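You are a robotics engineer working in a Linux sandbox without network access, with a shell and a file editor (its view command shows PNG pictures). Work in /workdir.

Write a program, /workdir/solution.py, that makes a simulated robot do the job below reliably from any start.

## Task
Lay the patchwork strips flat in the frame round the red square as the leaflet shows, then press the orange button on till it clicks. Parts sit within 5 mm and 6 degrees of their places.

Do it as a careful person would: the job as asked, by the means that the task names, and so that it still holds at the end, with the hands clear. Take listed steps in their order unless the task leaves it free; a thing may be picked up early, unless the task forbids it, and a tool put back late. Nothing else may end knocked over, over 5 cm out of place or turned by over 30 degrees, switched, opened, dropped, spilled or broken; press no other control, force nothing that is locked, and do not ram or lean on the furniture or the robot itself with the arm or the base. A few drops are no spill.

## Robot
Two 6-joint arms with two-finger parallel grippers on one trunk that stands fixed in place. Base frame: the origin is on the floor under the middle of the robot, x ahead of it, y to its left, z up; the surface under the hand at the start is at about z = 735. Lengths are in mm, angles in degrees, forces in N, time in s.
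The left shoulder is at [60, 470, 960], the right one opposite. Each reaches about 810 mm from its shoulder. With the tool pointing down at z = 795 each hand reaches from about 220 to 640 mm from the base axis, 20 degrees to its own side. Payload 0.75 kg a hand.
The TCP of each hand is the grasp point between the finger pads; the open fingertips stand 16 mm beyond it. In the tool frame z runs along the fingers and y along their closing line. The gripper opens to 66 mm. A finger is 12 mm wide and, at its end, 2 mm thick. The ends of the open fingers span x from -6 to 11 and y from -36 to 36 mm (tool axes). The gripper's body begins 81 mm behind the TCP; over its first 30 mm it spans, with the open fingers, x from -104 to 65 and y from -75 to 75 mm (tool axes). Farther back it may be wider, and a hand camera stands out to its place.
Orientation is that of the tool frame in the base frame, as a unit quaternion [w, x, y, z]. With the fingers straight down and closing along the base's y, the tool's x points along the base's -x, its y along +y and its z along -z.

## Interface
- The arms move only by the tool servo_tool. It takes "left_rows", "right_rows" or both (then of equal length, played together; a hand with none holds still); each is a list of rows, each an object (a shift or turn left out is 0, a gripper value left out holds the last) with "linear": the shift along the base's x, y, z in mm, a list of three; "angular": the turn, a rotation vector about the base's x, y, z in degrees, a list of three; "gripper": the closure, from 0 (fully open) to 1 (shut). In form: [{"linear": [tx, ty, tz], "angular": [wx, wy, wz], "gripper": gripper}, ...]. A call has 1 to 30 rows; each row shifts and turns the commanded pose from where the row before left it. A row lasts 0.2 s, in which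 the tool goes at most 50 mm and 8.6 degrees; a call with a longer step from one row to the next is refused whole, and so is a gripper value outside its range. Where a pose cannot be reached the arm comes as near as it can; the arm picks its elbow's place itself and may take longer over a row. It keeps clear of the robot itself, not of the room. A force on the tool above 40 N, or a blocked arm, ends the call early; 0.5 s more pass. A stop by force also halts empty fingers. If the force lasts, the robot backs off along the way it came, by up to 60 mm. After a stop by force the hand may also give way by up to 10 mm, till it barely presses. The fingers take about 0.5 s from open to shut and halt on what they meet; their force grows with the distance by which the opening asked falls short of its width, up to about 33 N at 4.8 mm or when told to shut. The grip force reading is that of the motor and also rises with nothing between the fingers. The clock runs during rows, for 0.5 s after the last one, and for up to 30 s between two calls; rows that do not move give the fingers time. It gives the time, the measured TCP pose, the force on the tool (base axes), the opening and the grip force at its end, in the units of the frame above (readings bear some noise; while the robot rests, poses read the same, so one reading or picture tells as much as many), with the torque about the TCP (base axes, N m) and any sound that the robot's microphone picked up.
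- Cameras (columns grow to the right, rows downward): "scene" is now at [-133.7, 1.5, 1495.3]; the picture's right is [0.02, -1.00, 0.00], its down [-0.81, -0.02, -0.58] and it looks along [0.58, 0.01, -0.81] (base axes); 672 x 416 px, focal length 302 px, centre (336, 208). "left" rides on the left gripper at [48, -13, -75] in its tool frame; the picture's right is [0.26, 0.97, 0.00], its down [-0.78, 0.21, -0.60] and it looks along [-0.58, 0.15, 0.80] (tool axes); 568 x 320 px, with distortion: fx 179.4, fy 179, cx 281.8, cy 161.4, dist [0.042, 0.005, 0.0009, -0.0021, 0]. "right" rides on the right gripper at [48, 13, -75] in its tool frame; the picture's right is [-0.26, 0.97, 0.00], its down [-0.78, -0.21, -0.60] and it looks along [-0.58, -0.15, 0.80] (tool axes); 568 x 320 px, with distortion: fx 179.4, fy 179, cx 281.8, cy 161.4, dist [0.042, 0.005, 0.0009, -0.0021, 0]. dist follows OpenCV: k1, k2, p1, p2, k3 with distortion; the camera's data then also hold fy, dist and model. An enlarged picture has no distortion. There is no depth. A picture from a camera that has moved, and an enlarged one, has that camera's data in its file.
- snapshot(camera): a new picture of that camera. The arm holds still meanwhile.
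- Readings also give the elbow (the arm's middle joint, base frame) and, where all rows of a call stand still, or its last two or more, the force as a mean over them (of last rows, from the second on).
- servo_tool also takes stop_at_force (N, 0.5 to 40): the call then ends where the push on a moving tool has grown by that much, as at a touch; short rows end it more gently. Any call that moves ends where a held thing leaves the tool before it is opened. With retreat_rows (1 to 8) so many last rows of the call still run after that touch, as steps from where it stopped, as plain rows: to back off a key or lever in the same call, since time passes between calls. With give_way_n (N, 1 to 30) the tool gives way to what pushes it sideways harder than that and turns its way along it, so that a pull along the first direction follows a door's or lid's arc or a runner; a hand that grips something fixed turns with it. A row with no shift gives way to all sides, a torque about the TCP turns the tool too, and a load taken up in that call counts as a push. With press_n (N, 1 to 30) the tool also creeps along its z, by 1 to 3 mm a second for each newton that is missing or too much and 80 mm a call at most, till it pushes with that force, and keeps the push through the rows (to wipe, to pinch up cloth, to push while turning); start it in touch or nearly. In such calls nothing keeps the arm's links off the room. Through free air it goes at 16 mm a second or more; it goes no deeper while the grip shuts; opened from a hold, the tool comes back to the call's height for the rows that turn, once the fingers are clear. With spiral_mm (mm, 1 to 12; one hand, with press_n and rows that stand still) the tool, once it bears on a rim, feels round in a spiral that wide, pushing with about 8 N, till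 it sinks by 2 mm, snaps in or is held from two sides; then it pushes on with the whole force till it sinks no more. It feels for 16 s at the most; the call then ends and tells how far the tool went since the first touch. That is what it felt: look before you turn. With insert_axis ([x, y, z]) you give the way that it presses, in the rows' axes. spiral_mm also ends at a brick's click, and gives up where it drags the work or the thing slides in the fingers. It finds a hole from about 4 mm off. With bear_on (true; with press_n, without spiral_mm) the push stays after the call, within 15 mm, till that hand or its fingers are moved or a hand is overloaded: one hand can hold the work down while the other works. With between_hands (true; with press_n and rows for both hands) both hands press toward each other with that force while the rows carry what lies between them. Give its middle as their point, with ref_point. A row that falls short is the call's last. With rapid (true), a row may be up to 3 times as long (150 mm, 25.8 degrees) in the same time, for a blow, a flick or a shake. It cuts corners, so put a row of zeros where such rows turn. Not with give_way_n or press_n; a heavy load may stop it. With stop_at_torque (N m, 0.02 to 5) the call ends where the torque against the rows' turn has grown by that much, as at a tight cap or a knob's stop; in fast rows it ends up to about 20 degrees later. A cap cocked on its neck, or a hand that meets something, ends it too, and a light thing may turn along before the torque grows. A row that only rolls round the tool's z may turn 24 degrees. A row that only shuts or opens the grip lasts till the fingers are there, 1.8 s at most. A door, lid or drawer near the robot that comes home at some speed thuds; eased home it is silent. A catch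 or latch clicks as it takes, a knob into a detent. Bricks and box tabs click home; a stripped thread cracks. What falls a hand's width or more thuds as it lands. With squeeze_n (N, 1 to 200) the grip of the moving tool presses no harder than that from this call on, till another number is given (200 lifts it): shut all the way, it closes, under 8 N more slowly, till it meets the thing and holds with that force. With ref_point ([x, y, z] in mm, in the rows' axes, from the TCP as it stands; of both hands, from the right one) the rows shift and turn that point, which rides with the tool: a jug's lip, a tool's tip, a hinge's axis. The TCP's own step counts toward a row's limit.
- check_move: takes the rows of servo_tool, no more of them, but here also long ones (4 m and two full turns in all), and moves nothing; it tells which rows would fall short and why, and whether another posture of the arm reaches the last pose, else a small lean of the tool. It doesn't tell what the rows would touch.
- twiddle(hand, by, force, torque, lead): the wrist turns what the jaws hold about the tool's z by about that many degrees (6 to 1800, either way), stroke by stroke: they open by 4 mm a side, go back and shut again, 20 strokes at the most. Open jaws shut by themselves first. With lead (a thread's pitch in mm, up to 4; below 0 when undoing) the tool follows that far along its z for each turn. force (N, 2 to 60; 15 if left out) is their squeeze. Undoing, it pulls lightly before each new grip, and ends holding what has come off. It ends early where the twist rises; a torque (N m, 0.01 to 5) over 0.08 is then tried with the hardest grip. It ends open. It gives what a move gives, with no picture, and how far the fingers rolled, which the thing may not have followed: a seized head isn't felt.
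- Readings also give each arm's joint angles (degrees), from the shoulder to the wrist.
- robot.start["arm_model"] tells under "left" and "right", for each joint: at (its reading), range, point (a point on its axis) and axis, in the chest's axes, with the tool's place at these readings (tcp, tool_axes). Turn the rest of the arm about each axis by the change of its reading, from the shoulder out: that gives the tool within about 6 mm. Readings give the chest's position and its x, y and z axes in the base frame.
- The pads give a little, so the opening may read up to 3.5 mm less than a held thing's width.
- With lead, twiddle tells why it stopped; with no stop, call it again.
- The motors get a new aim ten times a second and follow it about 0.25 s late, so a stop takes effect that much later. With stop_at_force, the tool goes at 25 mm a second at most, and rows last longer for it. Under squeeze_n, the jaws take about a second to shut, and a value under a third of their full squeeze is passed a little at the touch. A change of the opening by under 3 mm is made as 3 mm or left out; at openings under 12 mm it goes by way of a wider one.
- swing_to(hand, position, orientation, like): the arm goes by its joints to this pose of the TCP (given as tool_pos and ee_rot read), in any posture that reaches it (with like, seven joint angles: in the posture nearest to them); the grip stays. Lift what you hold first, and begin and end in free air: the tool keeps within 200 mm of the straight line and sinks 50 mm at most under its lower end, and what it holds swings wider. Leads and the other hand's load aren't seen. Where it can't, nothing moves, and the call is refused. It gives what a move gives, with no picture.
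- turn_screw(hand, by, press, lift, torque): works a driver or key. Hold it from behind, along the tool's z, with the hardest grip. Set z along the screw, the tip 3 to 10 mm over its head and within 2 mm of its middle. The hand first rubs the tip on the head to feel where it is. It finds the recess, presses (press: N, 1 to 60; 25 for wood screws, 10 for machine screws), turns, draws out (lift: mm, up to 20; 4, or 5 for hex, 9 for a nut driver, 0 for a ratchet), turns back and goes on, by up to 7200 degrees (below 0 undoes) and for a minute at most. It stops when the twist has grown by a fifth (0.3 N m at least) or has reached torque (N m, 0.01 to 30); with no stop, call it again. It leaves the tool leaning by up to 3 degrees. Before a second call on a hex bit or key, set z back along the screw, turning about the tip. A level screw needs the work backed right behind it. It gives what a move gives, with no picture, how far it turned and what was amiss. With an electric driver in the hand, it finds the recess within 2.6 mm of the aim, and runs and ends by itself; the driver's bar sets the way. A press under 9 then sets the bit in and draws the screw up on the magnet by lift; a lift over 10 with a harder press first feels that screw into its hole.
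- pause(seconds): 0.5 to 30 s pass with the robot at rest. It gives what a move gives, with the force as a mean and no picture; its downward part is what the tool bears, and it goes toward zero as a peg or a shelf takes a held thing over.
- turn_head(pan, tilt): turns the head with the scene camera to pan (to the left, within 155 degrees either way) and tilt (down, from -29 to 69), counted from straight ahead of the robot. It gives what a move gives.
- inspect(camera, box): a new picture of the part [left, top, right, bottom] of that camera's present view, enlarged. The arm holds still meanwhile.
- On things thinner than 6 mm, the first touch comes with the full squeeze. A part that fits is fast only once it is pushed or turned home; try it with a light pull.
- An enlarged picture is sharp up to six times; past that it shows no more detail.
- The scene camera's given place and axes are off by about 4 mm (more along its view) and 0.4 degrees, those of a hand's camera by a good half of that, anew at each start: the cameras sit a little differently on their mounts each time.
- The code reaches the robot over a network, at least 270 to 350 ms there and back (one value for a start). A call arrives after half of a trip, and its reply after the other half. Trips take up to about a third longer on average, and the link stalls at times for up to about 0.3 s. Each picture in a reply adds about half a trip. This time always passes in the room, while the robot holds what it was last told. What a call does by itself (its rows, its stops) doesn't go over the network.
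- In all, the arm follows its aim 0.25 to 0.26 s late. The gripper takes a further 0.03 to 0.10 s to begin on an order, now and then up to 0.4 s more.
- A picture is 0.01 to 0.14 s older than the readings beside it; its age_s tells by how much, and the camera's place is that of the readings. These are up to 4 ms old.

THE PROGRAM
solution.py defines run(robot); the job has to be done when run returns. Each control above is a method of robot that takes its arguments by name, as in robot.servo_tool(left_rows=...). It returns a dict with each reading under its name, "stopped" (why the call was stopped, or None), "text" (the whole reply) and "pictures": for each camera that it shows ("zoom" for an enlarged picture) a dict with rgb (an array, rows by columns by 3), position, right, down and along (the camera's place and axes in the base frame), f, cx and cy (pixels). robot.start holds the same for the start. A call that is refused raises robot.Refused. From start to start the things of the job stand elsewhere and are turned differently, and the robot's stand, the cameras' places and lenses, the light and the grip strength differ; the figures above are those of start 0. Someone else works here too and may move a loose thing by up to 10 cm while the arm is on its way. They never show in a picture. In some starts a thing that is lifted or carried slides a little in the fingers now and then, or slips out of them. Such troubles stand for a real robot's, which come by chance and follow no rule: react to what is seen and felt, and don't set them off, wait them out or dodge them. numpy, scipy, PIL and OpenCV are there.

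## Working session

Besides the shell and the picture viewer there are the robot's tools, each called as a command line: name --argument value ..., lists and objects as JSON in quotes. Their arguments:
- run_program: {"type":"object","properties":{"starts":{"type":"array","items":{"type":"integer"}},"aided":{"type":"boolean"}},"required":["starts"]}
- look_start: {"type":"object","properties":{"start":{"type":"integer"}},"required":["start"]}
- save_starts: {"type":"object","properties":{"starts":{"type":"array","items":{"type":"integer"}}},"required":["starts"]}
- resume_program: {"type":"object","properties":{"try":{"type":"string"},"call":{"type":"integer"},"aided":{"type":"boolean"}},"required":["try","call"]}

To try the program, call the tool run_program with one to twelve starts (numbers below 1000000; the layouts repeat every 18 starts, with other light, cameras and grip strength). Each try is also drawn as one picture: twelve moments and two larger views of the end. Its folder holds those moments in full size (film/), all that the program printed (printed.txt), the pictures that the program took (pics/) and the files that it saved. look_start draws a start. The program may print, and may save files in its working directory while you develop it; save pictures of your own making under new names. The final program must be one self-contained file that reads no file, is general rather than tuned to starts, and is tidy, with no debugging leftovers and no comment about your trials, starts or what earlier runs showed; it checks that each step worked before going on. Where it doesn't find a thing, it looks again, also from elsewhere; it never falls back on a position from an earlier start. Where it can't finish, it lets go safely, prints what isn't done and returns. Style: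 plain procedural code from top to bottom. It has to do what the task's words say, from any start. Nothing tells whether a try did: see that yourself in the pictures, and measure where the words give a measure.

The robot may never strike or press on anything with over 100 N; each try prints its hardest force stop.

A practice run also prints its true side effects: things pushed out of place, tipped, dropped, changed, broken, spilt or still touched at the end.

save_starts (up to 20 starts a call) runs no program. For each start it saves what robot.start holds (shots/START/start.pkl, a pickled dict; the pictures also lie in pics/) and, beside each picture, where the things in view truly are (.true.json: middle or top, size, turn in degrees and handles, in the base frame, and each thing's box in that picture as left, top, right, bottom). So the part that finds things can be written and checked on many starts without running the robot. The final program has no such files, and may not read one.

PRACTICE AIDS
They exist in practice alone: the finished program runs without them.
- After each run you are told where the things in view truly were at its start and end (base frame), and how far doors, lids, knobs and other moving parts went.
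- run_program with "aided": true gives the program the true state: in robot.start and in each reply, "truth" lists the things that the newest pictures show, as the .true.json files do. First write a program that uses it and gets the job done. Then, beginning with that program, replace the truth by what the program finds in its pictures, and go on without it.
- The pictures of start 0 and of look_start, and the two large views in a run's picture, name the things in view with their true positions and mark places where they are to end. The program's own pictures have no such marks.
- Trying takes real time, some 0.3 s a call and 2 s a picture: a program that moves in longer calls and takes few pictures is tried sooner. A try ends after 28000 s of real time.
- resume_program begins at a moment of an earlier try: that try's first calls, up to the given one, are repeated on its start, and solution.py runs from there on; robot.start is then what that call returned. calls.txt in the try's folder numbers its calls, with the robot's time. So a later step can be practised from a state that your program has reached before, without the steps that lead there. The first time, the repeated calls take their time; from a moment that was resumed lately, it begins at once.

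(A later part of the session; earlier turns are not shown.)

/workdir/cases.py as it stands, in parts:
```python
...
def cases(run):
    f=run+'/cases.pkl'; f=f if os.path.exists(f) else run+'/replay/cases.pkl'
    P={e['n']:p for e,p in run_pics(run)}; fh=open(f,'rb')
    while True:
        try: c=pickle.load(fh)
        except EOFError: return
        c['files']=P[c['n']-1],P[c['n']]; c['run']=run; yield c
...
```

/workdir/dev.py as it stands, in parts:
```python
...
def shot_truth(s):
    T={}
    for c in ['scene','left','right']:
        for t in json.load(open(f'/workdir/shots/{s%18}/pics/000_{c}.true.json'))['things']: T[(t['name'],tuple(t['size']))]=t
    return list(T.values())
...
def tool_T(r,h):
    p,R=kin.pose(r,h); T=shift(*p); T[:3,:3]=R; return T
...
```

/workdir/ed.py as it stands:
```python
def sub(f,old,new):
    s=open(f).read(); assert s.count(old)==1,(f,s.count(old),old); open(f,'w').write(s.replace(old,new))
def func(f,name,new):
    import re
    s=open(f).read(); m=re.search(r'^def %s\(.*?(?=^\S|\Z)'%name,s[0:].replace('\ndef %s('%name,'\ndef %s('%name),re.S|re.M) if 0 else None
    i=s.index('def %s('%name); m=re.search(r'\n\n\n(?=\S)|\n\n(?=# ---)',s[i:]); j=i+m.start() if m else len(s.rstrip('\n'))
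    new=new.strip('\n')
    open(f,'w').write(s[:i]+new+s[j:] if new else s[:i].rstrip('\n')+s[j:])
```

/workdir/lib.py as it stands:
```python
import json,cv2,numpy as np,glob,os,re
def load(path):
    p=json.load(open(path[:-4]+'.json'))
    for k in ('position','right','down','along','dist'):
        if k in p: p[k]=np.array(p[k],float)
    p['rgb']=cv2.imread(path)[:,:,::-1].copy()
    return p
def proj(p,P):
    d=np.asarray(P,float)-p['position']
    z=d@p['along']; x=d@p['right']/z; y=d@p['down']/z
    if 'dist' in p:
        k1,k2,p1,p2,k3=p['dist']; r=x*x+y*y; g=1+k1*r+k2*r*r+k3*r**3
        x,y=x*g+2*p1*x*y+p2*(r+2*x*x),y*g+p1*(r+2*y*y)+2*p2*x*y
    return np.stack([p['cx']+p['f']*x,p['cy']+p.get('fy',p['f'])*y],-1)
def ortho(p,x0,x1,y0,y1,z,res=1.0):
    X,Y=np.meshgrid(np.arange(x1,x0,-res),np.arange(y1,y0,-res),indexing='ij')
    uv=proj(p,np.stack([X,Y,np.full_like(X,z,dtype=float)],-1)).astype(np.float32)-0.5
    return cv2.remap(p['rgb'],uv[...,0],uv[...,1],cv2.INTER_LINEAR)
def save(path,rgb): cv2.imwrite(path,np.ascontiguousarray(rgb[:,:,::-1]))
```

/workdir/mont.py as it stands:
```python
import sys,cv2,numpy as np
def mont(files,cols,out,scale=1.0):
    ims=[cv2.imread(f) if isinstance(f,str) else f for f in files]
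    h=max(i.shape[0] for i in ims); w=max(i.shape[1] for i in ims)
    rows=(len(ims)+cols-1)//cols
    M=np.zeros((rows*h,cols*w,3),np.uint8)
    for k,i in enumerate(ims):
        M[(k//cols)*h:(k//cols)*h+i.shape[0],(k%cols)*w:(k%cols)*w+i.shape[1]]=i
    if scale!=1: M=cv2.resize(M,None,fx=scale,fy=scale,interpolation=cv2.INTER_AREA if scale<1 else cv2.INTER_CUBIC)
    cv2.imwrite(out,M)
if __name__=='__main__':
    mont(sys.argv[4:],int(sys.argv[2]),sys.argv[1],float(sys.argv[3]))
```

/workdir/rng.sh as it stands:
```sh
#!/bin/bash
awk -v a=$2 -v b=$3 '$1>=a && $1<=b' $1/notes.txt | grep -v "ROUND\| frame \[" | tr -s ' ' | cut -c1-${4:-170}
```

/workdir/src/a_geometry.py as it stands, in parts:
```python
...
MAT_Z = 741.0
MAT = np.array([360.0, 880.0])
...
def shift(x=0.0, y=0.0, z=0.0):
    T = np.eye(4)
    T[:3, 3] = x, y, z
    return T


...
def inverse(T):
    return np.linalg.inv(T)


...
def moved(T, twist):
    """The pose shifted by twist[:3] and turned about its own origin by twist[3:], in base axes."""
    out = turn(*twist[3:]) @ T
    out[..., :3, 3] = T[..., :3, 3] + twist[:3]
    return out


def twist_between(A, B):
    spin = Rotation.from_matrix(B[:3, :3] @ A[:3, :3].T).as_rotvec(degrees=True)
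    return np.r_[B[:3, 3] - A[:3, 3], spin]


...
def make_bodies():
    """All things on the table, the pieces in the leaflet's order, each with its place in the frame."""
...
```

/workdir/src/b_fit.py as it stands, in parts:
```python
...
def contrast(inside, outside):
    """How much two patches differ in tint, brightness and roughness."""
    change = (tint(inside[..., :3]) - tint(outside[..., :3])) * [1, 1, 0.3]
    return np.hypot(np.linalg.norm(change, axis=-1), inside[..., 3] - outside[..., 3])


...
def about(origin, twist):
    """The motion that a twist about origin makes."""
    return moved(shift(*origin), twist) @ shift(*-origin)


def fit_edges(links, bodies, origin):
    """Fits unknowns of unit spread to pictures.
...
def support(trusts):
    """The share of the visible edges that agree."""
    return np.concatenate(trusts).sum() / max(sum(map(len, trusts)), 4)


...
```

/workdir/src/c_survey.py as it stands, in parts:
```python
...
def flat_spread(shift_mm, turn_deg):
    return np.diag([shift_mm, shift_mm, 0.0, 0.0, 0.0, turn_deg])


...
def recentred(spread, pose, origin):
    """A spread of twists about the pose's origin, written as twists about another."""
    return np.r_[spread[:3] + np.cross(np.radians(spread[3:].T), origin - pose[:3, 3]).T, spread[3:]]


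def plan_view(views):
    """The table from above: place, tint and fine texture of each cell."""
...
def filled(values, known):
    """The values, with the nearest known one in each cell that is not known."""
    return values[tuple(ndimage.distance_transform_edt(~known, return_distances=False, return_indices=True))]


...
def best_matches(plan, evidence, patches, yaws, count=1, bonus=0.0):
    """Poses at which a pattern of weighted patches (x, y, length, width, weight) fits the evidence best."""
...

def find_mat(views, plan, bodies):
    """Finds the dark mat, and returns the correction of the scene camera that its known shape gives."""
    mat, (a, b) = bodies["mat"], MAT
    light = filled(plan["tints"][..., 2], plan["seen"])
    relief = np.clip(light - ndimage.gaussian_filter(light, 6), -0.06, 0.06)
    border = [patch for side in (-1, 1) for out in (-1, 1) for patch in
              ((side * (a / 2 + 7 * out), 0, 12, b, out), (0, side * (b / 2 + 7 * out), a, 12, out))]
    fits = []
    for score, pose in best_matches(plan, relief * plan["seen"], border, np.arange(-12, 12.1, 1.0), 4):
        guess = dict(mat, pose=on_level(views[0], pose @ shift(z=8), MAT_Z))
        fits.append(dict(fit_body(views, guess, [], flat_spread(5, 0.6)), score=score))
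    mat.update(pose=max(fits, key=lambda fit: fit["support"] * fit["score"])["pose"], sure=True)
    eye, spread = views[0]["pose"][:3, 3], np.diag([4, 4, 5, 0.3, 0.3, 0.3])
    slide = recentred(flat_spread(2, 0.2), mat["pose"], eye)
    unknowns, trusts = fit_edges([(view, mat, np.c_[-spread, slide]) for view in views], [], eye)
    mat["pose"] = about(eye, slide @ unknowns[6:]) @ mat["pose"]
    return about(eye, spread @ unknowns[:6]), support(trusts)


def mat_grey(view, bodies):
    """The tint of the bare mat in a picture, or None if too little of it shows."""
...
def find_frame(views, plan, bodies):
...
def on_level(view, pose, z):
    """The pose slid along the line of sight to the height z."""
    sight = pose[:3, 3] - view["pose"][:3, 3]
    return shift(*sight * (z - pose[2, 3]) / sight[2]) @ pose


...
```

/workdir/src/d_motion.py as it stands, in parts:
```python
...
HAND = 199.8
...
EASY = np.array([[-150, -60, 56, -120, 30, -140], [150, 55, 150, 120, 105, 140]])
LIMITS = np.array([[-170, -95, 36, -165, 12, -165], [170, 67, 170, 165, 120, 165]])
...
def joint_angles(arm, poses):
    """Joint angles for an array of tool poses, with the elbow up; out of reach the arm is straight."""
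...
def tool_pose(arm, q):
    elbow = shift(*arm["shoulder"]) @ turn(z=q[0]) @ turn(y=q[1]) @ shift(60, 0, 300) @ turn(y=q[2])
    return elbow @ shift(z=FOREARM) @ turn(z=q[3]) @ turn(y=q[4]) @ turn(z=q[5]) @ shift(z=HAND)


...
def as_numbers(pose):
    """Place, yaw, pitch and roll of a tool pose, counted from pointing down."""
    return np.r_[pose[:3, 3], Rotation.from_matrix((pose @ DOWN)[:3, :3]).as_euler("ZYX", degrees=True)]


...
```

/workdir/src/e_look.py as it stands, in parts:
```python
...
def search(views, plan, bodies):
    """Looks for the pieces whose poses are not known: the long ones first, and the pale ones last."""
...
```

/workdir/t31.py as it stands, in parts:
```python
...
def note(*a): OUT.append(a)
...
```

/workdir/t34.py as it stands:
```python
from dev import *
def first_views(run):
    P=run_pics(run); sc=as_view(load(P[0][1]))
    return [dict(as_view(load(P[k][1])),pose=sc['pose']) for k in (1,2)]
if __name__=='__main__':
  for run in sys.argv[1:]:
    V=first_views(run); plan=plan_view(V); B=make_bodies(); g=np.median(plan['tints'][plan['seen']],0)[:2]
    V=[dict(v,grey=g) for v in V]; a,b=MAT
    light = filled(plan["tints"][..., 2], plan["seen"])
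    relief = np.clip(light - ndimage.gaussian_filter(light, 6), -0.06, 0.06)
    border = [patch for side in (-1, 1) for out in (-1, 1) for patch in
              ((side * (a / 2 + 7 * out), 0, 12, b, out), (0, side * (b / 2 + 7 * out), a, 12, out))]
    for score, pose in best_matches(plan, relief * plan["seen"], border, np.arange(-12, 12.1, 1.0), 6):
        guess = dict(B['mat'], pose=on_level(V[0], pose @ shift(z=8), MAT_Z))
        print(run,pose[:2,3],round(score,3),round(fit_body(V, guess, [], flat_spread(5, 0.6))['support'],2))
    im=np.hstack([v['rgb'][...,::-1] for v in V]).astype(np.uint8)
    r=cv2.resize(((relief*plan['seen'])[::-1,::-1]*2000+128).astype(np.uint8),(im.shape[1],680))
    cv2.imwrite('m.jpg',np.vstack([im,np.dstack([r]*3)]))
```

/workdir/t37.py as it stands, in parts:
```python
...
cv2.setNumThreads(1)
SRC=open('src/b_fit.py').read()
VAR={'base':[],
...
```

```bash
cd /workdir && (python3 t37.py wide+b8 b8+w8 > o1.txt 2>&1 &) ; python3 t37.py gate+b8 b8+k1 > o2.txt 2>&1; sleep 10; cat o1.txt o2.txt; ./rng.sh runs/025_start8 414 456 200 | grep -v "miss\|travel"; ./rng.sh runs/025_start14 665 730 150 | grep -v "travel" | head -60
```

```text
wide+b8 pale 44 sup [0.63 0.73 0.87] flat-side [0.01 0.15 0.31 0.51] rms [0.86 1.17] marks 0.73
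wide+b8 rest 27 sup [0.76 0.79 0.86] flat-side [0.02 0.13 0.25 0.61] rms [1.23 1.47] marks 0.75
wide+b8 side 14 sup [0.75 0.81 0.84] flat-side [-0.45 -0.38 -0.27 -0.04] rms [1.61 0.21] marks 0.76
wide+b8 y100 33 sup [0.68 0.78 0.87] flat-side [-0.14  0.02  0.08  0.27] rms [1.04 1.25] marks 0.73
b8+w8 pale 44 sup [0.64 0.78 0.86] flat-side [0.03 0.15 0.31 0.53] rms [0.86 1.2 ] marks 0.75
b8+w8 rest 27 sup [0.79 0.82 0.88] flat-side [-0.01  0.17  0.26  0.61] rms [1.23 1.46] marks 0.75
b8+w8 side 14 sup [0.75 0.83 0.84] flat-side [-0.44 -0.4  -0.29 -0.04] rms [1.62 0.21] marks 0.76
b8+w8 y100 33 sup [0.67 0.77 0.87] flat-side [-0.14  0.    0.07  0.42] rms [1.04 1.24] marks 0.74
gate+b8 pale 44 sup [0.58 0.75 0.86] flat-side [0.04 0.12 0.31 0.5 ] rms [0.86 1.18] marks 0.75
gate+b8 rest 27 sup [0.76 0.8  0.86] flat-side [0.02 0.14 0.25 0.62] rms [1.23 1.47] marks 0.75
gate+b8 side 14 sup [0.74 0.82 0.84] flat-side [-0.39 -0.36 -0.25 -0.05] rms [1.61 0.21] marks 0.76
gate+b8 y100 33 sup [0.68 0.79 0.86] flat-side [-0.15  0.02  0.09  0.28] rms [1.04 1.25] marks 0.74
b8+k1 pale 44 sup [0.64 0.75 0.86] flat-side [0.08 0.15 0.32 0.51] rms [0.86 1.2 ] marks 0.75
b8+k1 rest 27 sup [0.78 0.82 0.88] flat-side [0.04 0.18 0.26 0.6 ] rms [1.23 1.46] marks 0.75
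b8+k1 side 14 sup [0.76 0.82 0.84] flat-side [-0.48 -0.44 -0.31 -0.05] rms [1.61 0.2 ] marks 0.76
b8+k1 y100 33 sup [0.66 0.78 0.87] flat-side [-0.12  0.03  0.1   0.38] rms [1.03 1.24] marks 0.73
415 shut 20.5 depth 17.98
419 look [-0.5 -0.1 0.5 0.6 0.1 0. ] marks 0.77/89 fing 0.63/21 piece 0.68/21 0.72/22 g 0 [0.7, 0.68] [ 0.3 -0.9 0.9 0.4 -0.4 -1.3] ERR [ 1.2 0.1 -1.4] yaw 1.1 tilt 2/4
423 look [ 0.3 -0.2 0.1 0.1 0. -0.1] marks 0.81/49 fing 0.65/22 piece 0.79/20 0.72/21 g 0 [0.76, 0.77] [-0.2 -0.2 0.3 -0. 0. -0.2] ERR [ 1. 0.3 -0.3] yaw 1.1 tilt 0/2
424 > down think [-106.5 198.6 -4. ] true [-105. 198.6 -3. ] yaw 34.7 tilt 2 F [-6.2 -3.1 -0.5]
429 look [-0.2 0.3 -0.4 -0.1 -0.1 0. ] marks 0.81/92 fing 0.77/26 piece 0.92/26 0.70/35 g 2 [0.88, 0.69, 0.8, 0.68] [-0.8 0.3 -2.9 0.2 0.4 -0.8] ERR [0.7 0.3 0.2] yaw 0.3 tilt 0/0
429 AFTER yellow 100 mm strip False True 0.8
434 PUSH cream 80 mm strip 1 [-1.5 9.3 -9.2 -0. ]
434 STAND right [458.9 -69.4 771. -45.6 0. 0. ] 0.02
437 look [-1.2 0.1 -0.5 0.2 -0. -0. ] marks 0.77/111 fing 0.08/19
442 look [ 0.4 -0.1 0.2 -0. -0. 0. ] marks 0.77/130 fing 0.05/13
444 > ready true [10.2 11.1 0. ] yaw -1.3 tilt 0 F [0.8 0.9 0.8]
445 > pushed true [ 6.2 12.1 0. ] yaw -1.3 tilt 0 F [ 0.7 0. -0.5]
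450 look [0.2 0.2 0.1 0.1 0.1 0.1] marks 0.83/238 fing 0.28/12 piece 0.66/8 0.75/23 g 1 [0.68, 0.73, 0.41, 0.44, 0.24, 0.29] [ -6.9 -3.8 -0.7 -2.2 -84.5 -1.3] ERR [-18.9 2.4 -0.7] yaw -0.3 tilt 85/0
452 look [-0.2 0. 0. 0. -0. 0.1] marks 0.84/233 fing 0.27/12 piece 0.79/7 0.77/24 g 0 [0.78, 0.67, 0.38] [ 0. 4.6 0.8 -0.6 1.5 -0.3] ERR [-18.9 7. 0.1] yaw -0.6 tilt 83/0
452 AFTER cream 80 mm strip False [-6.4 -0.5 1. 3.1] 0.78
667 PLAN yellow 100 mm strip right mat cost 8.7 direct inf grip [ -3. 180. 0.] slant 0 roll -90 [ 437.8 -282. ]
670 look [-0.4 0.7 -0.6 0.2 0.3 0.2] marks 0.84/117 fing 0.68/21 piece 0.96/26 0.77/33 g 2 [0.78, 0.92, 0.85, 0.81] [ 1.5 -0.6 -1.5 11.6 -89.8 -0.1] E
670 SETBACK the yellow 100 mm strip lies otherwise than it seemed
675 PLAN yellow 100 mm strip right frame cost 0.08 direct 0.08 grip [-7.4 0. 7. ] slant 0 roll 0 [419.5 -64. ]
678 look [-0. -0.4 -0.3 -0.1 0.1 0.2] marks 0.70/213 fing 0.70/16 piece 0.74/26 0.83/33 g 1 [0.78, 0.79, 0.64] [-0.2 -0.1 0.2 0. -0.3 -0.1] ERR [-0. -
679 miss [ 1.1 -1.1 -0.8 -0.2 0.1 -0.2] 0.8
681 look [-0.1 -0. 0.1 -0. 0. 0. ] marks 0.69/168 fing 0.46/15 piece 0.83/26 0.72/36 g 1 [0.8, 0.76, 0.73] [ 0.2 -0.1 0.1 -0.1 0.6 0.1] ERR [ 0.2 -0.9
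682 miss [ 0.5 -1.2 -1.2 0.1 -0.1 0.1] -0.8
683 miss [ 0.9 -1.1 0.2 0. 0.1 0. ] -0.6
684 shut 18.6 depth 6.91
688 look [ 0.3 0. -0.5 0. 0.1 -0. ] marks 0.63/178 fing 0.00/0 piece 0.59/15 0.94/4 g 0 [0.66, 0.31] [0.2 0.2 0.4 0. 0.3 0.3] ERR [-0.2 -0.2 -0.4] yaw
689 miss [ 0.4 0.8 1. 0.3 0.2 -0. ] -0.8
691 look [-0.1 -0. 0.5 -0. -0.1 0.1] marks 0.65/158 fing 0.00/0 piece 0.74/15 0.39/2 g 0 [0.74, 0.56] [ 0. 0.1 -0.1 -0. -0.1 0.2] ERR [ 0.1 -0.2 0.2] 
692 miss [ 2. 1.8 7. 0.3 -0.3 -0. ] 1.1
693 miss [ 2.4 2.1 5.8 0.7 -0.6 0.1] 6.8
694 miss [ 2.4 1.9 5.4 0.6 -0.7 0.3] 8.9
695 SETBACK the hand has come down on something
698 miss [-1.8 -1.5 1.9 -0.2 0.1 0.2] -0.1
704 found yellow 100 mm strip [ 431.6 -225.9 749. ] True 0.9 [1.3] ERR [-0.4 -1. 0. ] yaw 0.3 tilt 0/0
704 PLAN yellow 100 mm strip right frame cost 0.13 direct 0.13 grip [ 1.4 0. -7. ] slant 0 roll 0 [419.5 -64. ]
707 look [ 0.3 -1.4 0.4 -0.3 -0.3 -0.1] marks 0.65/313 fing 0.77/29 piece 0.75/26 0.76/34 g 1 [0.7, 0.75, 0.63] [-0.2 -0.2 0.1 0. -0.4 -0.2] ERR [-0.6
708 miss [-1.8 -1.5 -0.4 0.1 0. 0.1] -0.6
710 look [ 0.2 0. -0. 0.1 0. -0. ] marks 0.65/229 fing 0.52/30 piece 0.73/26 0.72/34 g 1 [0.72, 0.72, 0.7] [ 0. 0.2 0.1 0. -0. -0. ] ERR [-0.6 -1.1 0.
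711 miss [-0.8 -1.6 -0.6 0. -0.3 0.1] 0.2
712 miss [-1.4 -0.9 -0.7 0.1 -0. 0.2] 0.4
713 miss [-0.3 -1.4 -1.6 -0.2 -0.1 0.1] -1.4
714 miss [-0.1 0.5 -0.2 0. -0.1 -0.3] 0.8
715 shut 18.6 depth 6.97
719 look [-0.7 0.6 -0.5 0.1 0.2 0.4] marks 0.73/166 fing 0.00/0 piece 0.64/16 0.79/14 g 0 [0.71, 0.63] [ 0.4 -0. 0.2 -0.1 -0.3 -0.1] ERR [ 0.7 -1.1 -1
720 miss [ 0.1 0.5 -0.4 -0.3 -0.2 0.1] -2.2
722 look [-0.4 -0.2 0.1 -0. -0.1 -0.1] marks 0.73/145 fing 0.00/0 piece 0.45/16 0.65/12 g 0 [0.53, 0.55] [ 0.1 0.1 -0.1 -0. -0.1 0. ] ERR [ 1.1 -1. -1
723 miss [ 1.2 1.7 6.2 0.2 -0.4 -0.1] 1.5
724 miss [ 1.6 1.5 5.4 0.5 -0.3 -0. ] 3.0
725 miss [ 1.5 1.9 4.7 0.6 -0.4 0.1] 6.3
726 miss [ 1.4 1.9 4.3 0.3 -0.7 0.1] 7.5
727 SETBACK the hand has come down on something
730 miss [ 1.3 -0.7 1.8 0.1 0.2 0. ] -0.7
```

```bash
cd /workdir && python3 - <<'E'
from dev import *
for run in sorted(glob.glob('runs/025*'))+['runs/024_start11','runs/024_start9']:
    L=pickle.load(open(run+'/log.pkl','rb')); out=[]
    tr={int(l.split()[0])+1:float(l.split()[-1]) for l in open(run+'/notes.txt') if ' travel ' in l}
    for e in L:
        if e['name']!='servo_tool' or e['n'] not in tr: continue
        h=list(e['kw'])[0].split('_')[0]; q=np.delete(e['out'][h+'_joint angles'],2); s=((q-EASY)/(LIMITS-EASY)).max(0)
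        if s.max()>.85 or tr[e['n']]>0.05 or 'out of reach' in e['out']['text']: out.append('%d:f%.2f j%d=%.0f%s'%(e['n'],tr[e['n']],s.argmax()+1,q[s.argmax()],'!'+','.join(re.findall(r'joint (\d) at',e['out']['text'])[:1]) if 'out of reach' in e['out']['text'] else ''))
    print(run[5:],*out[:22])
E
python3 -c "
import pickle;s=pickle.load(open('/workdir/shots/0/start.pkl','rb'));m=s['arm_model']['left'];print([j['range'] for j in m['joints']] if 'joints' in m else m.keys())"; cat t31.py
```

```text
025_start10 512:f0.00 j3=31 576:f0.36 j3=27!2 615:f0.48 j3=29!2 654:f0.50 j3=28!2 674:f0.65 j3=28!2 1141:f0.00 j3=31
025_start12 357:f0.00 j3=29 594:f0.00 j3=37
025_start13 327:f0.53 j3=31
025_start14 334:f0.00 j3=29 572:f0.00 j3=32 901:f0.00 j3=39
025_start16 298:f0.00 j3=39 327:f0.00 j3=39 573:f0.00 j3=36
025_start17 376:f0.00 j3=31
025_start2 453:f0.00 j3=31
025_start4
025_start5
025_start7 432:f0.13 j3=34 535:f0.00 j3=38
025_start8 381:f0.26 j3=32 605:f0.04 j3=29 640:f0.00 j3=37
025_start9 318:f0.00 j3=37 348:f0.78 j2=46 354:f0.00 j3=39 629:f0.51 j3=29
024_start11 319:f0.00 j3=38 700:f0.00 j3=24
024_start9 407:f0.00 j2=67 485:f2.15 j6=174!6 494:f0.27 j6=164 502:f0.00 j6=166 511:f2.19 j6=174!6 520:f0.21 j6=164 528:f0.00 j6=164 537:f2.09 j6=174!6 546:f0.19 j6=165 554:f0.00 j6=164 563:f1.97 j6=174!6 572:f0.13 j6=165 580:f0.00 j6=167 590:f2.25 j6=174!6 599:f0.25 j6=167 607:f0.00 j6=167 617:f1.99 j6=174!6 626:f0.24 j6=166 634:f0.00 j6=167 643:f2.01 j6=174!6 652:f0.41 j6=168 660:f0.09 j6=168
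dict_keys(['at', 'range', 'point', 'axis', 'slides', 'tcp', 'tool_axes'])
from dev import *
OUT=[]
def note(*a): OUT.append(a)
import dev; dev.note=note
dx,dy=map(float,sys.argv[1].split(','))
for s in map(int,sys.argv[2:]):
    W=pickle.load(open(f'shots/{s}/W.pkl','rb'))[0]; B=make_bodies()
    for b,w in zip(B.values(),W.values()): assert b['colour']==w['colour']; b.update(pose=w['pose'],sure=w['sure'])
    arms=[dict(name=n,side=k,shoulder=np.array([60.,470*k,960]),sightings=[(None,np.zeros(6))]) for n,k in(('left',1),('right',-1))]
    job=dict(bodies=B,arms=arms); x0=B['frame']['pose'][0,3]; goal=frame_goal(B)@shift(dx,dy); space=lane(B['frame']['pose'],goal); msg=[]; t0=time.time()
    def move(p,keep):
        p['tries']+=1; plan=plan_move(job,p,goal,keep); c=OUT[-1][5]
        p['pose']=(goal if plan['base'] is B['frame'] else B['mat']['pose'])@plan['end']; p['sure']=True; p['rests'].append(p['pose'][:3,3]); p['laid']=plan['base'] is B['frame']
        if plan['roll']: p['pose']=flat_pose(B,p,p['pose'])
        return '%s%s%.1f'%(plan['arm']['name'][0],'' if p['laid'] else '^' if p['pose'][2,3]>765 else '_',c)
    for p in pieces(B):
        if p['pose'] is not None and clearance(corners_of(p,p['pose']),[space]).min()<6:
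            try: msg.append('clr '+p['name'][:3]+move(p,[space]))
            except Setback as e: msg.append('clr FAIL')
    B['frame']['pose']=goal
    for p in pieces(B):
        m=[]
        while not p['laid'] and p['tries']<6 and p['pose'] is not None:
            try: m.append(move(p,[]))
            except Setback as e: m.append('FAIL'); break
        if not p['laid']: m.append('!!'); p.update(pose=place_of(B,p),laid=True,sure=True)
        if len(m)>1 or OUT[-1][5]>2: msg.append('%s%d:'%(p['colour'][:2],p['size'][0])+','.join(m))
    print(s,'x %.0f->%.0f y %.0f'%(x0,*goal[:2,3]),'%.0fs'%(time.time()-t0),*msg,flush=True)
```

```bash
cd /workdir && python3 - <<'E'
from dev import *
np.set_printoptions(precision=0)
for run,ns in(('025_start10',(512,576,615,1141)),('025_start12',(357,)),('025_start13',(327,)),('025_start14',(334,)),('025_start8',(381,605)),('025_start9',(348,629)),('024_start11',(700,))):
    L=pickle.load(open('runs/'+run+'/log.pkl','rb')); cmd={}; st=pickle.load(open('shots/%d/start.pkl'%int(run[9:]),'rb'))
    for h in('left','right'): cmd[h]=tool_T(st,h)
    for e in L:
        if e['name']!='servo_tool': continue
        h=list(e['kw'])[0].split('_')[0]; arm=dict(shoulder=np.array([60,470 if h=='left' else -470,960.]))
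        for r in e['kw'][h+'_rows']: cmd[h]=moved(cmd[h],np.r_[r['linear'],r['angular']])
        if e['n'] in ns or e['n']-5 in ns: print(run,e['n'],'read',np.delete(e['out'][h+'_joint angles'],2),'ik',joint_angles(arm,tool_T(e['out'],h)),'cmd',joint_angles(arm,cmd[h]),twist_between(tool_T(e['out'],h),cmd[h]))
        if e['out']['stopped']: cmd[h]=tool_T(e['out'],h)
    print([l[:110] for l in open('runs/'+run+'/notes.txt') if (' PLAN ' in l or 'STAND' in l) and any(0<n-int(l.split()[0])<16 for n in ns)])
print(st['arm_model']['left']['range'])
E
```

```text
025_start10 512 read [ 43.  66.  31.  24.  63. 130.] ik [ -43.   66.   32.  -24.   63. -130.] cmd [ -43.   66.   31.  -26.   63. -129.] [-0. -3.  3. -1.  0. -0.]
025_start10 517 read [51. 45. 83. -4. 75. -9.] ik [-51.  45.  83.   3.  75.   9.] cmd [-52.  45.  82.   4.  75.   8.] [ 3. -6.  2. -0. -2. -0.]
025_start10 576 read [ 42.  65.  27.  26.  68. 123.] ik [ -42.   65.   27.  -26.   68. -123.] cmd [ -44.   76.   11.  -24.   72. -134.] [ -2. -22. -32.   0.   3.   6.]
025_start10 581 read [ 52.  46.  74.  -4.  83. -10.] ik [-52.  46.  75.   4.  83.  10.] cmd [-53.  44.  77.   4.  79.   9.] [ 3. -2.  0. -2. -3.  0.]
025_start10 615 read [ 41.  66.  29.  28.  67. 119.] ik [ -41.   66.   29.  -28.   67. -119.] cmd [ -44.   76.   11.  -23.   73. -134.] [  1. -27. -21.   2.   3.   8.]
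025_start10 620 read [ 53.  46.  75.  -4.  84. -10.] ik [-53.  46.  75.   4.  83.  10.] cmd [-54.  45.  80.   5.  76.   8.] [ -2.  -1. -17.  -2.  -4.   0.]
025_start10 1141 read [ 53.  67.  31.  17.  65. 142.] ik [ -53.   67.   31.  -17.   66. -142.] cmd [ -53.   71.   25.  -17.   68. -143.] [ -1.  -4. -14.   0.   1.   0.]
['502 PLAN pink 120 mm strip left frame cost 0.77 direct 0.77 grip [-20.8 180.   28. ] slant 0 roll 0 [483.7 -50', '564 PLAN pink 120 mm strip left frame cost 2.78 direct 2.78 grip [-44.8 180.   28. ] slant 0 roll 0 [481.8 -88', '603 PLAN pink 120 mm strip left frame cost 3.18 direct 3.18 grip [-44.8 180.   28. ] slant 0 roll 0 [481.8 -89', '1129 PLAN orange button left frame cost 1.21 direct 1.21 grip [ -3.7 120.   21. ] slant 0 roll 0 [411.6 -86.2]']
025_start12 357 read [  67.   68.   29.  -28.   76. -109.] ik [-67.  68.  29.  28.  76. 109.] cmd [-68.  65.  33.  29.  72. 108.] [ -4. -10.  14.  -3.  -2.  -1.]
025_start12 362 read [ 12.  29. 103.   4.  78.  20.] ik [-12.  29. 103.  -4.  77. -20.] cmd [-12.  29. 102.  -4.  78. -20.] [ 4. -2.  3.  0. -0. -0.]
['347 PLAN yellow 100 mm strip left frame cost 1.58 direct 1.58 grip [32.8  0.  28. ] slant 0 roll 0 [417.2 -55.']
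025_start13 327 read [  66.   67.   31.  -24.   80. -101.] ik [-66.  67.  31.  24.  79. 101.] cmd [-66.  65.  35.  25.  75. 100.] [ 1. -6.  2. -2. -2. -1.]
025_start13 332 read [  66.   70.   29.  -22.   75. -108.] ik [-66.  70.  29.  22.  75. 107.] cmd [-66.  65.  35.  23.  70. 105.] [ 4. -6. 21. -3. -2. -0.]
['317 PLAN yellow 100 mm strip left frame cost 2.0 direct 2.0 grip [44.8  0.  28. ] slant 0 roll 0 [421.4 -69. ]']
025_start14 334 read [ 46.  66.  29.  11.  81. 135.] ik [ -47.   66.   29.  -10.   81. -135.] cmd [ -46.   63.   32.  -12.   78. -134.] [ 2. -3. 13. -3. -1.  0.]
['322 PLAN yellow 40 mm strip left frame cost 0.23 direct 0.23 grip [ -6.1 180.   14. ] slant 0 roll 0 [439.8 -1']
025_start8 381 read [  67.   67.   32.  -25.   74. -105.] ik [-67.  67.  32.  25.  74. 105.] cmd [-67.  64.  36.  26.  70. 104.] [-1. -8. 15. -3. -2. -1.]
025_start8 605 read [  61.   66.   29.  -12.   81. -118.] ik [  61.   66.   29.  -12.   81. -118.] cmd [  61.   62.   34.  -12.   77. -117.] [ 3.  6. 21.  3. -2.  0.]
['371 PLAN yellow 100 mm strip left frame cost 2.0 direct 2.0 grip [-44.8 180.   28. ] slant 0 roll 0 [418.8 -69', '592 PLAN purple 120 mm strip right frame cost 0.69 direct 0.69 grip [18.1  0.  14. ] slant 0 roll 0 [411.4  33']
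025_start9 348 read [ 40.  46.  74. -27.  75. -63.] ik [-40.  46.  74.  27.  75.  63.] cmd [-41.  43.  76.  29.  72.  62.] [ 4. -7. 16. -1. -3. -1.]
025_start9 353 read [  65.   69.   26.  -26.   80. -110.] ik [-65.  69.  26.  27.  79. 110.] cmd [-65.  67.  25.  27.  78. 110.] [  5. -14.  30.  -4.  -2.  -1.]
025_start9 629 read [ 40.  68.  29.  21.  68. 126.] ik [ -40.   68.   29.  -21.   68. -126.] cmd [ -40.   74.   11.  -22.   77. -129.] [  5. -13.  27.  -3.   1.  -0.]
['338 PLAN yellow 100 mm strip left frame cost 3.3 direct 3.3 grip [44.8  0.  28. ] slant 0 roll 0 [446.2 -61.4]', '619 PLAN pink 120 mm strip left frame cost 2.47 direct 2.47 grip [44.8  0.  28. ] slant 0 roll 0 [500.7 -55.2]']
024_start11 700 read [ 53.  70.  24. -24. 103. -65.] ik [-53.  70.  24.  24. 103.  64.] cmd [-54.  66.  30.  26.  99.  63.] [ 2. -4.  8. -1. -3. -1.]
['690 PLAN green 200 mm strip left frame cost 0.65 direct 0.65 grip [20.8  0.  28. ] slant 0 roll 0 [453.6 -22.4']
[[-175.0, 175.0], [-104.0, 70.0], [0.0, 0.0], [2.0, 178.0], [-175.0, 175.0], [-105.0, 126.0], [-175.0, 175.0]]
```

```bash
cd /workdir && cat > t38.py <<'E'
from cases import *
def jac(arm,q):
    pose=tool_pose(arm,q); return 100*np.array([twist_between(pose,tool_pose(arm,q+n)) for n in np.eye(6)/100]).T
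if not os.path.exists('S.pkl'):
  S={}
  for run in sorted(glob.glob('runs/02[45]*')):
    if run.endswith('start4'): continue
    L=pickle.load(open(run+'/log.pkl','rb')); N={int(l.split()[0]):l for l in open(run+'/notes.txt') if ' look [' in l}
    for c in cases(run):
        if c['n'] not in N: continue
        h=L[c['n']-2]['kw']['camera']; k=c['n']-3
        while L[k]['name']!='servo_tool': k-=1
        read=tool_T(L[k]['out'],h); true=moved(c['tool'],np.array(re.search(r'look \[(.*?)\]',N[c['n']])[1].split(),float))
        arm=dict(shoulder=np.array([60,470 if h=='left' else -470,960.])); q=joint_angles(arm,read)
        S.setdefault((run,h),[]).append((read,twist_between(read,true),q,jac(arm,q),joint_angles(arm,true)-q))
  pickle.dump(S,open('S.pkl','wb'))
S=pickle.load(open('S.pkl','rb')); E={}
def apart(a,b): return np.linalg.norm(twist_between(a,b)*[1,1,1,3,3,1])
for key,s in S.items():
    for i in range(2,len(s)):
        read,tw,q,J,dq=s[i]; P=s[:i]; d=np.array([apart(p[0],read) for p in P])
        if d[-1]<60: continue
        T=np.array([p[1] for p in P]); D=np.array([p[4] for p in P]); w=(50+d)**-4.
        dj=np.array([np.linalg.norm((p[2]-q)*[1,1.5,1,1,1,.5]) for p in P])
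        pr={'mean':T.mean(0),'near':np.average(T,0,w),'qmean':J@D.mean(0),'qnear':J@np.average(D,0,w),'qnearj':J@np.average(D,0,(10+dj)**-4.)}
        for k,v in pr.items():
            e=tw-v; E.setdefault(k,[]).append([np.linalg.norm(e[:3]),np.linalg.norm(e[3:]),np.linalg.norm(e[:3]-np.cross(np.radians(e[3:]),HAND*read[:3,2])),q[1]])
for k,v in E.items():
    v=np.array(v); f=v[v[:,3]>60]; print(k,len(v),'pos,rot,wrist 50/90/99',*np.percentile(v[:,:3],[50,90,99],axis=0).T,'far',len(f),np.percentile(f[:,2],[50,90,100]))
for key in list(S)[:6]: D=np.array([p[4] for p in S[key]]); print(key,D.mean(0),D.std(0))
E
python3 t38.py
```

```text
mean 1102 pos,rot,wrist 50/90/99 [ 2.43  5.77 11.9 ] [0.9  1.94 3.61] [ 3.04  6.32 12.57] far 79 [ 4.92  8.97 13.44]
near 1102 pos,rot,wrist 50/90/99 [ 1.68  3.98 11.02] [0.61 1.45 3.3 ] [ 2.3   5.05 11.07] far 79 [ 3.16  6.44 11.31]
qmean 1102 pos,rot,wrist 50/90/99 [ 2.49  5.45 11.38] [0.46 0.93 1.96] [ 2.88  6.32 11.88] far 79 [ 3.51  7.29 12.79]
qnear 1102 pos,rot,wrist 50/90/99 [1.57 3.9  8.86] [0.41 0.84 1.96] [2.04 4.67 8.21] far 79 [2.6  5.16 9.25]
qnearj 1102 pos,rot,wrist 50/90/99 [1.82 4.52 8.94] [0.39 0.85 1.67] [2.2  5.32 9.19] far 79 [2.63 6.26 8.34]
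('runs/024_start1', 'left') [-1.22  1.16 -2.12  3.1   1.76  2.56] [0.15 0.5  1.01 0.33 0.58 0.38]
('runs/024_start1', 'right') [-1.21 -0.16 -0.07  2.6   0.54  0.44] [0.18 0.44 0.74 0.37 0.7  0.41]
('runs/024_start10', 'left') [-0.33  2.31 -4.48  3.59  5.9   3.56] [0.26 0.79 1.65 0.57 0.91 0.92]
('runs/024_start10', 'right') [-1.54  0.54 -1.43  3.53  1.26  2.29] [0.19 0.43 0.83 0.39 0.64 0.46]
('runs/024_start11', 'left') [ 0.02 -2.4   4.67  1.06 -3.6  -2.88] [0.54 0.85 1.8  1.29 1.19 1.93]
('runs/024_start11', 'right') [ 0.81  2.19 -4.23 -0.62  3.45 -1.96] [0.42 0.95 1.93 0.47 0.95 0.63]
```

```bash
cd /workdir && python3 - <<'E'
from cases import *
np.set_printoptions(precision=1)
S=pickle.load(open('S.pkl','rb'))
for run,h,n in(('runs/025_start14','left',334),('runs/025_start8','right',605),('runs/025_start10','left',512),('runs/025_start10','left',1141),('runs/025_start13','left',327)):
    s=S[run,h]; arm=dict(shoulder=np.array([60,470 if h=='left' else -470,960.])); L=pickle.load(open(run+'/log.pkl','rb')); read=tool_T(L[n-1]['out'],h)
    i=np.argmin([np.linalg.norm(twist_between(x[0],read)) for x in s]); true=moved(s[i][0],s[i][1]); m=np.mean([x[1] for x in s[:i]],0); dq=np.mean([x[4] for x in s[:i]],0)
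    print(run[5:],n,'read',s[i][2][1:3],'err',s[i][1],'mean',m,'-> q',joint_angles(arm,moved(true,-m))[1:3],'qmodel',(joint_angles(arm,true)-dq)[1:3],'true',joint_angles(arm,true)[1:3],as_numbers(true))
E
```

```text
025_start14 334 read [65.9 29. ] err [ -3.8 -13.1  -1.1  -0.5  -2.8   0.6] mean [ -1.8 -10.4  -0.5   0.2  -2.3  -0.6] -> q [64.2 32.5] qmodel [65.6 29.9] true [65.3 30.4] [452.1 -12.5 804.9  90.8  10.9   1.6]
025_start8 605 read [66.4 29.3] err [ 4.5 -2.6 -3.6  0.8  0.8 -0.4] mean [ 5.9 -1.3 -0.5  1.2  0.6 -1.3] -> q [66.1 30.4] qmodel [65.6 31.4] true [66.1 30.5] [ 393.3   41.5  796.4 -179.4   10.9    2. ]
025_start10 512 read [58.9 48. ] err [-0.4  6.  -5.2  4.7 -1.4 -6. ] mean [ 2.6  7.2 -1.4  4.3  0.4 -6.3] -> q [58.1 50.2] qmodel [60.  45.4] true [61.8 42. ] [453.  -34.1 791.6  89.1  21.5   0. ]
025_start10 1141 read [63.5 38. ] err [ 0.9  8.1 -5.8  4.8 -1.7 -5.7] mean [ 2.9  7.4 -0.9  4.6  0.6 -5.7] -> q [61.8 42.2] qmodel [65.2 34.3] true [67.2 30.4] [411.9 -81.  795.1  86.9  21.    0. ]
025_start13 327 read [62.2 39.7] err [-0.5 -7.5  1.6  0.2 -3.  -2.8] mean [ 2.4 -3.2 -0.2  1.  -2.4 -3.4] -> q [62.4 39.1] qmodel [62.2 40.1] true [62.3 39.9] [377.7 -70.1 803.  179.6  26.   -0. ]
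```

```bash
cd /workdir && cat ed.py && python3 - <<'E'
from ed import *
sub('src/b_fit.py','[1, 1, 0.3]','[1, 1, 0.6]')
func('src/c_survey.py','find_mat','''def find_mat(views, plan, bodies):
    """Finds the dark mat, and returns the correction of the scene camera that its known shape gives."""
    mat, (a, b) = bodies["mat"], MAT
    light = filled(plan["tints"][..., 2], plan["seen"])
    relief = np.clip(light - ndimage.gaussian_filter(light, 6), -0.06, 0.06)
    border = [patch for side in (-1, 1) for out in (-1, 1) for patch in
              [(0, side * (b / 2 + 7 * out), a, 12, out),
               *((side * (a / 2 + 7 * out), end * (b / 2 - 80), 12, 160, 0.7 * out) for end in (-1, 1))]]
    eye, spread = views[0]["pose"][:3, 3], np.diag([4, 4, 5, 0.3, 0.3, 0.3])
    fits = []
    for score, pose in best_matches(plan, relief * plan["seen"], border, np.arange(-12, 12.1, 1.0), 4):
        pose = on_level(views[0], pose @ shift(z=8), MAT_Z)
        slide = recentred(flat_spread(3, 0.4), pose, eye)
        unknowns, trusts = fit_edges([(view, dict(mat, pose=pose), np.c_[-spread, slide]) for view in views], [], eye)
        fits.append((score * support(trusts), about(eye, slide @ unknowns[6:]) @ pose, unknowns[:6], support(trusts)))
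    note("mats", [(round(float(f[0] / f[3]), 2), round(float(f[3]), 2)) for f in fits])  # dev
    _, pose, unknowns, agreement = max(fits, key=lambda fit: fit[0])
    mat.update(pose=pose, sure=True)
    return about(eye, spread @ unknowns), agreement
''')
E
cat > t34b.py <<'E'
from t34 import *
import dev
OUT=[]; dev.note=lambda *a:OUT.append(a)
old={}; exec(open('bak025/c_survey.py').read(),dev.__dict__.copy(),old)
seen=set()
for run in sorted(glob.glob('runs/02[345]*'))[::-1]:
    s=run.split('start')[1]
    if s in seen and s!='4': continue
    seen.add(s); V=first_views(run); plan=plan_view(V); g=np.median(plan['tints'][plan['seen']],0)[:2]; V=[dict(v,grey=g) for v in V]
    T=[t for t in shot_truth(int(s)) if t['name'].startswith('patch')][0]; o=[]
    for fm in(find_mat,old['find_mat']):
        B=make_bodies(); C,sup=fm(V,plan,B); W=[dict(v,pose=C@v['pose']) for v in V]; F=find_frame(W,plan_view(W),B)
        o+=['%.2f'%sup,twist_between(V[0]['pose'],W[0]['pose'])[2:5],(F[:2,3]-T['centre'][:2]).round(1),(inverse(B['mat']['pose'])@F)[:2,3].round(1)]
    print(run[5:],OUT[-1][1][:2],*o[:4],'| old',*o[4:7])
E
python3 t34b.py
```

```text
def sub(f,old,new):
    s=open(f).read(); assert s.count(old)==1,(f,s.count(old),old); open(f,'w').write(s.replace(old,new))
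def func(f,name,new):
    import re
    s=open(f).read(); m=re.search(r'^def %s\(.*?(?=^\S|\Z)'%name,s[0:].replace('\ndef %s('%name,'\ndef %s('%name),re.S|re.M) if 0 else None
    i=s.index('def %s('%name); m=re.search(r'\n\n\n(?=\S)|\n\n(?=# ---)',s[i:]); j=i+m.start() if m else len(s.rstrip('\n'))
    new=new.strip('\n')
    open(f,'w').write(s[:i]+new+s[j:] if new else s[:i].rstrip('\n')+s[j:])
025_start9 [(0.3, 0.81), (0.24, 0.66)] 0.81 [2.73 0.1  0.11] [-0.8 -6. ] [35.6  0.4] | old 0.81 [2.37 0.07 0.08] [ 2.7 -2.7]
025_start8 [(0.32, 0.79), (0.25, 0.6)] 0.79 [-1.97 -0.05 -0.  ] [ 4.3 -1.7] [36.2 -0.2] | old 0.80 [-2.23  0.04 -0.02] [ 7.4 -0.2]
025_start7 [(0.3, 0.9), (0.26, 0.7)] 0.90 [ 0.49  0.08 -0.09] [-4.6  4.9] [35.5  1. ] | old 0.90 [-0.08  0.09 -0.14] [0.4 5.1]
025_start5 [(0.42, 0.91), (0.3, 0.38)] 0.91 [-4.57 -0.23 -0.03] [-1.7  0.3] [35.8 -0.5] | old 0.91 [-4.73 -0.22 -0.05] [0.3 0.3]
025_start4 [(0.31, 0.83), (0.27, 0.57)] 0.83 [ 4.79  0.19 -0.27] [-7.3  6.5] [36.  0.] | old 0.83 [ 4.73  0.11 -0.28] [-7.9  5.3]
025_start2 [(0.34, 0.78), (0.26, 0.68)] 0.78 [-0.96  0.13 -0.34] [ -4.2 -11.9] [35.5  1.9] | old 0.80 [-1.21  0.16 -0.36] [-1.4 -9. ]
025_start17 [(0.4, 0.88), (0.26, 0.26)] 0.88 [ 0.74  0.03 -0.01] [ 1.3 -1.4] [35.6  0.9] | old 0.88 [ 0.48  0.04 -0.04] [ 3.9 -1.6]
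025_start16 [(0.36, 0.81), (0.24, 0.62)] 0.81 [-4.47 -0.01 -0.19] [1.7 3. ] [36.1  0.3] | old 0.81 [-4.65  0.03 -0.21] [4.3 5.3]
025_start14 [(0.37, 0.83), (0.29, 0.69)] 0.83 [ 3.55  0.04 -0.28] [-2.8 -8. ] [35.9  0.5] | old 0.83 [ 3.21  0.04 -0.31] [ 0.7 -6.8]
025_start13 [(0.31, 0.84), (0.23, 0.66)] 0.84 [ 2.54 -0.02  0.2 ] [ 0.8 -2. ] [35.6 -0.7] | old 0.81 [2.09 0.03 0.16] [ 5.6 -1.4]
025_start12 [(0.33, 0.9), (0.27, 0.73)] 0.90 [ 1.05 -0.04 -0.12] [4.8 4.6] [35.7  0.3] | old 0.91 [ 0.87 -0.04 -0.14] [7.  4.6]
025_start10 [(0.33, 0.85), (0.25, 0.66)] 0.85 [-1.03  0.01 -0.18] [-0.1 -0. ] [35.4  0.7] | old 0.85 [-1.29  0.03 -0.2 ] [2.6 2.9]
024_start6 [(0.3, 0.84), (0.22, 0.53)] 0.84 [-0.15 -0.05  0.07] [ 3.9 -1.2] [35.5 -1. ] | old 0.84 [-0.56 -0.06  0.03] [7.8 0.4]
024_start4 [(0.31, 0.83), (0.27, 0.57)] 0.83 [ 4.88  0.18 -0.27] [-7.3  6.5] [36.   0.1] | old 0.84 [ 4.4   0.12 -0.3 ] [-3.2  5.4]
024_start3 [(0.3, 0.83), (0.26, 0.71)] 0.83 [ 2.28  0.13 -0.13] [ 0.8 -9.1] [35.5  1.9] | old 0.83 [ 1.81  0.13 -0.17] [ 4.9 -7.2]
024_start11 [(0.27, 0.81), (0.24, 0.66)] 0.81 [ 1.83 -0.07 -0.04] [-1.5 13.9] [36.1 -1.3] | old 0.81 [ 1.45 -0.08 -0.07] [ 1.5 10.8]
024_start1 [(0.29, 0.87), (0.25, 0.75)] 0.87 [-0.46 -0.03 -0.16] [-2.  -1.8] [35.9  0.4] | old 0.88 [-0.82  0.   -0.19] [ 1.7 -0.4]
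023_start33 [(0.23, 0.76), (0.22, 0.64)] 0.76 [-6.06 -0.05  0.02] [-2.5 -4.8] [35.5  1.3] | old 0.77 [-6.6   0.01 -0.04] [ 3.2 -7.1]
023_start25 [(0.31, 0.89), (0.28, 0.68)] 0.89 [ 3.39 -0.01 -0.  ] [-0.5 -1.5] [35.4  0.7] | old 0.89 [ 3.14 -0.02 -0.02] [ 2.4 -1.5]
023_start15 [(0.32, 0.76), (0.22, 0.25)] 0.76 [-3.26 -0.08 -0.04] [-1.5 -8. ] [35.7 -1.2] | old 0.78 [-3.61  0.04 -0.08] [ 2.6 -2. ]
```

```bash
cd /workdir && python3 - <<'E'
from ed import *
sub('src/c_survey.py','recentred(flat_spread(3, 0.4), pose, eye)','recentred(flat_spread(7, 0.7), pose, eye)')
sub('src/c_survey.py','''        fits.append((score * support(trusts), about(eye, slide @ unknowns[6:]) @ pose, unknowns[:6], support(trusts)))
''','''        agreement = min(support([trust]) for trust in trusts)
        fits.append((score * agreement, about(eye, slide @ unknowns[6:]) @ pose, unknowns[:6], agreement))
''')
E
sed -i "s/,'| old',\*o\[4:7\]//; s/for fm in(find_mat,old\['find_mat'\])/for fm in(find_mat,)/" t34b.py; python3 t34b.py | cut -c1-100
```

```text
025_start9 [(0.3, 0.82), (0.24, 0.65)] 0.82 [2.58 0.12 0.09] [ 1.3 -3.5] [35.6  0.4]
025_start8 [(0.32, 0.78), (0.25, 0.59)] 0.78 [-2.09  0.02 -0.01] [ 5.5 -0.7] [36.3 -0.5]
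025_start7 [(0.3, 0.9), (0.26, 0.65)] 0.90 [ 0.04  0.13 -0.13] [-0.2  6.2] [35.4  0.8]
025_start5 [(0.42, 0.91), (0.3, 0.9)] 0.91 [-4.88 -0.27 -0.06] [-1.4 -0.7] [35.8 -0.3]
025_start4 [(0.31, 0.82), (0.27, 0.58)] 0.82 [ 4.07  0.14 -0.33] [-0.7  4.8] [36.   0.3]
025_start2 [(0.34, 0.78), (0.26, 0.59)] 0.78 [-1.34  0.21 -0.38] [ 0.5 -9. ] [35.5  1.5]
025_start17 [(0.4, 0.86), (0.26, 0.86)] 0.86 [ 0.62  0.05 -0.03] [ 3.5 -1. ] [35.6  0.8]
025_start16 [(0.36, 0.8), (0.24, 0.59)] 0.80 [-4.61 -0.01 -0.2 ] [3.8 3.4] [36.1  0.3]
025_start14 [(0.37, 0.81), (0.29, 0.7)] 0.81 [ 3.2   0.1  -0.32] [ 3.1 -5.1] [35.9  0.3]
025_start13 [(0.31, 0.8), (0.23, 0.63)] 0.80 [ 2.46 -0.02  0.19] [ 2.3 -2.7] [35.6 -2.2]
025_start12 [(0.33, 0.89), (0.27, 0.68)] 0.89 [ 0.75 -0.08 -0.15] [7.9 3.6] [35.6  0.4]
025_start10 [(0.33, 0.8), (0.25, 0.66)] 0.80 [-1.29  0.03 -0.21] [3.2 1.6] [35.3  0.6]
024_start6 [(0.3, 0.84), (0.22, 0.59)] 0.84 [-0.4  -0.09  0.05] [ 5.6 -1.2] [35.5 -0.8]
024_start4 [(0.31, 0.83), (0.27, 0.58)] 0.83 [ 4.17  0.12 -0.32] [-0.8  4.7] [35.9  0.4]
024_start3 [(0.3, 0.82), (0.26, 0.63)] 0.82 [ 1.86  0.19 -0.17] [ 5.5 -5.9] [35.5  1.7]
024_start11 [(0.27, 0.81), (0.24, 0.65)] 0.81 [ 1.18 -0.15 -0.08] [ 1.9 10.8] [36.1 -1. ]
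024_start1 [(0.29, 0.87), (0.25, 0.84)] 0.87 [-0.91 -0.02 -0.2 ] [ 2.  -1.2] [35.9  0.4]
023_start33 [(0.23, 0.77), (0.22, 0.63)] 0.77 [-6.14  0.05  0.  ] [-1.6 -3.3] [35.4  0.9]
023_start25 [(0.31, 0.89), (0.28, 0.66)] 0.89 [ 3.07 -0.   -0.03] [ 2.8 -0.7] [35.3  0.7]
023_start15 [(0.32, 0.74), (0.22, 0.27)] 0.74 [-3.36 -0.02 -0.06] [ 0.5 -4.8] [35.7  0.2]
```

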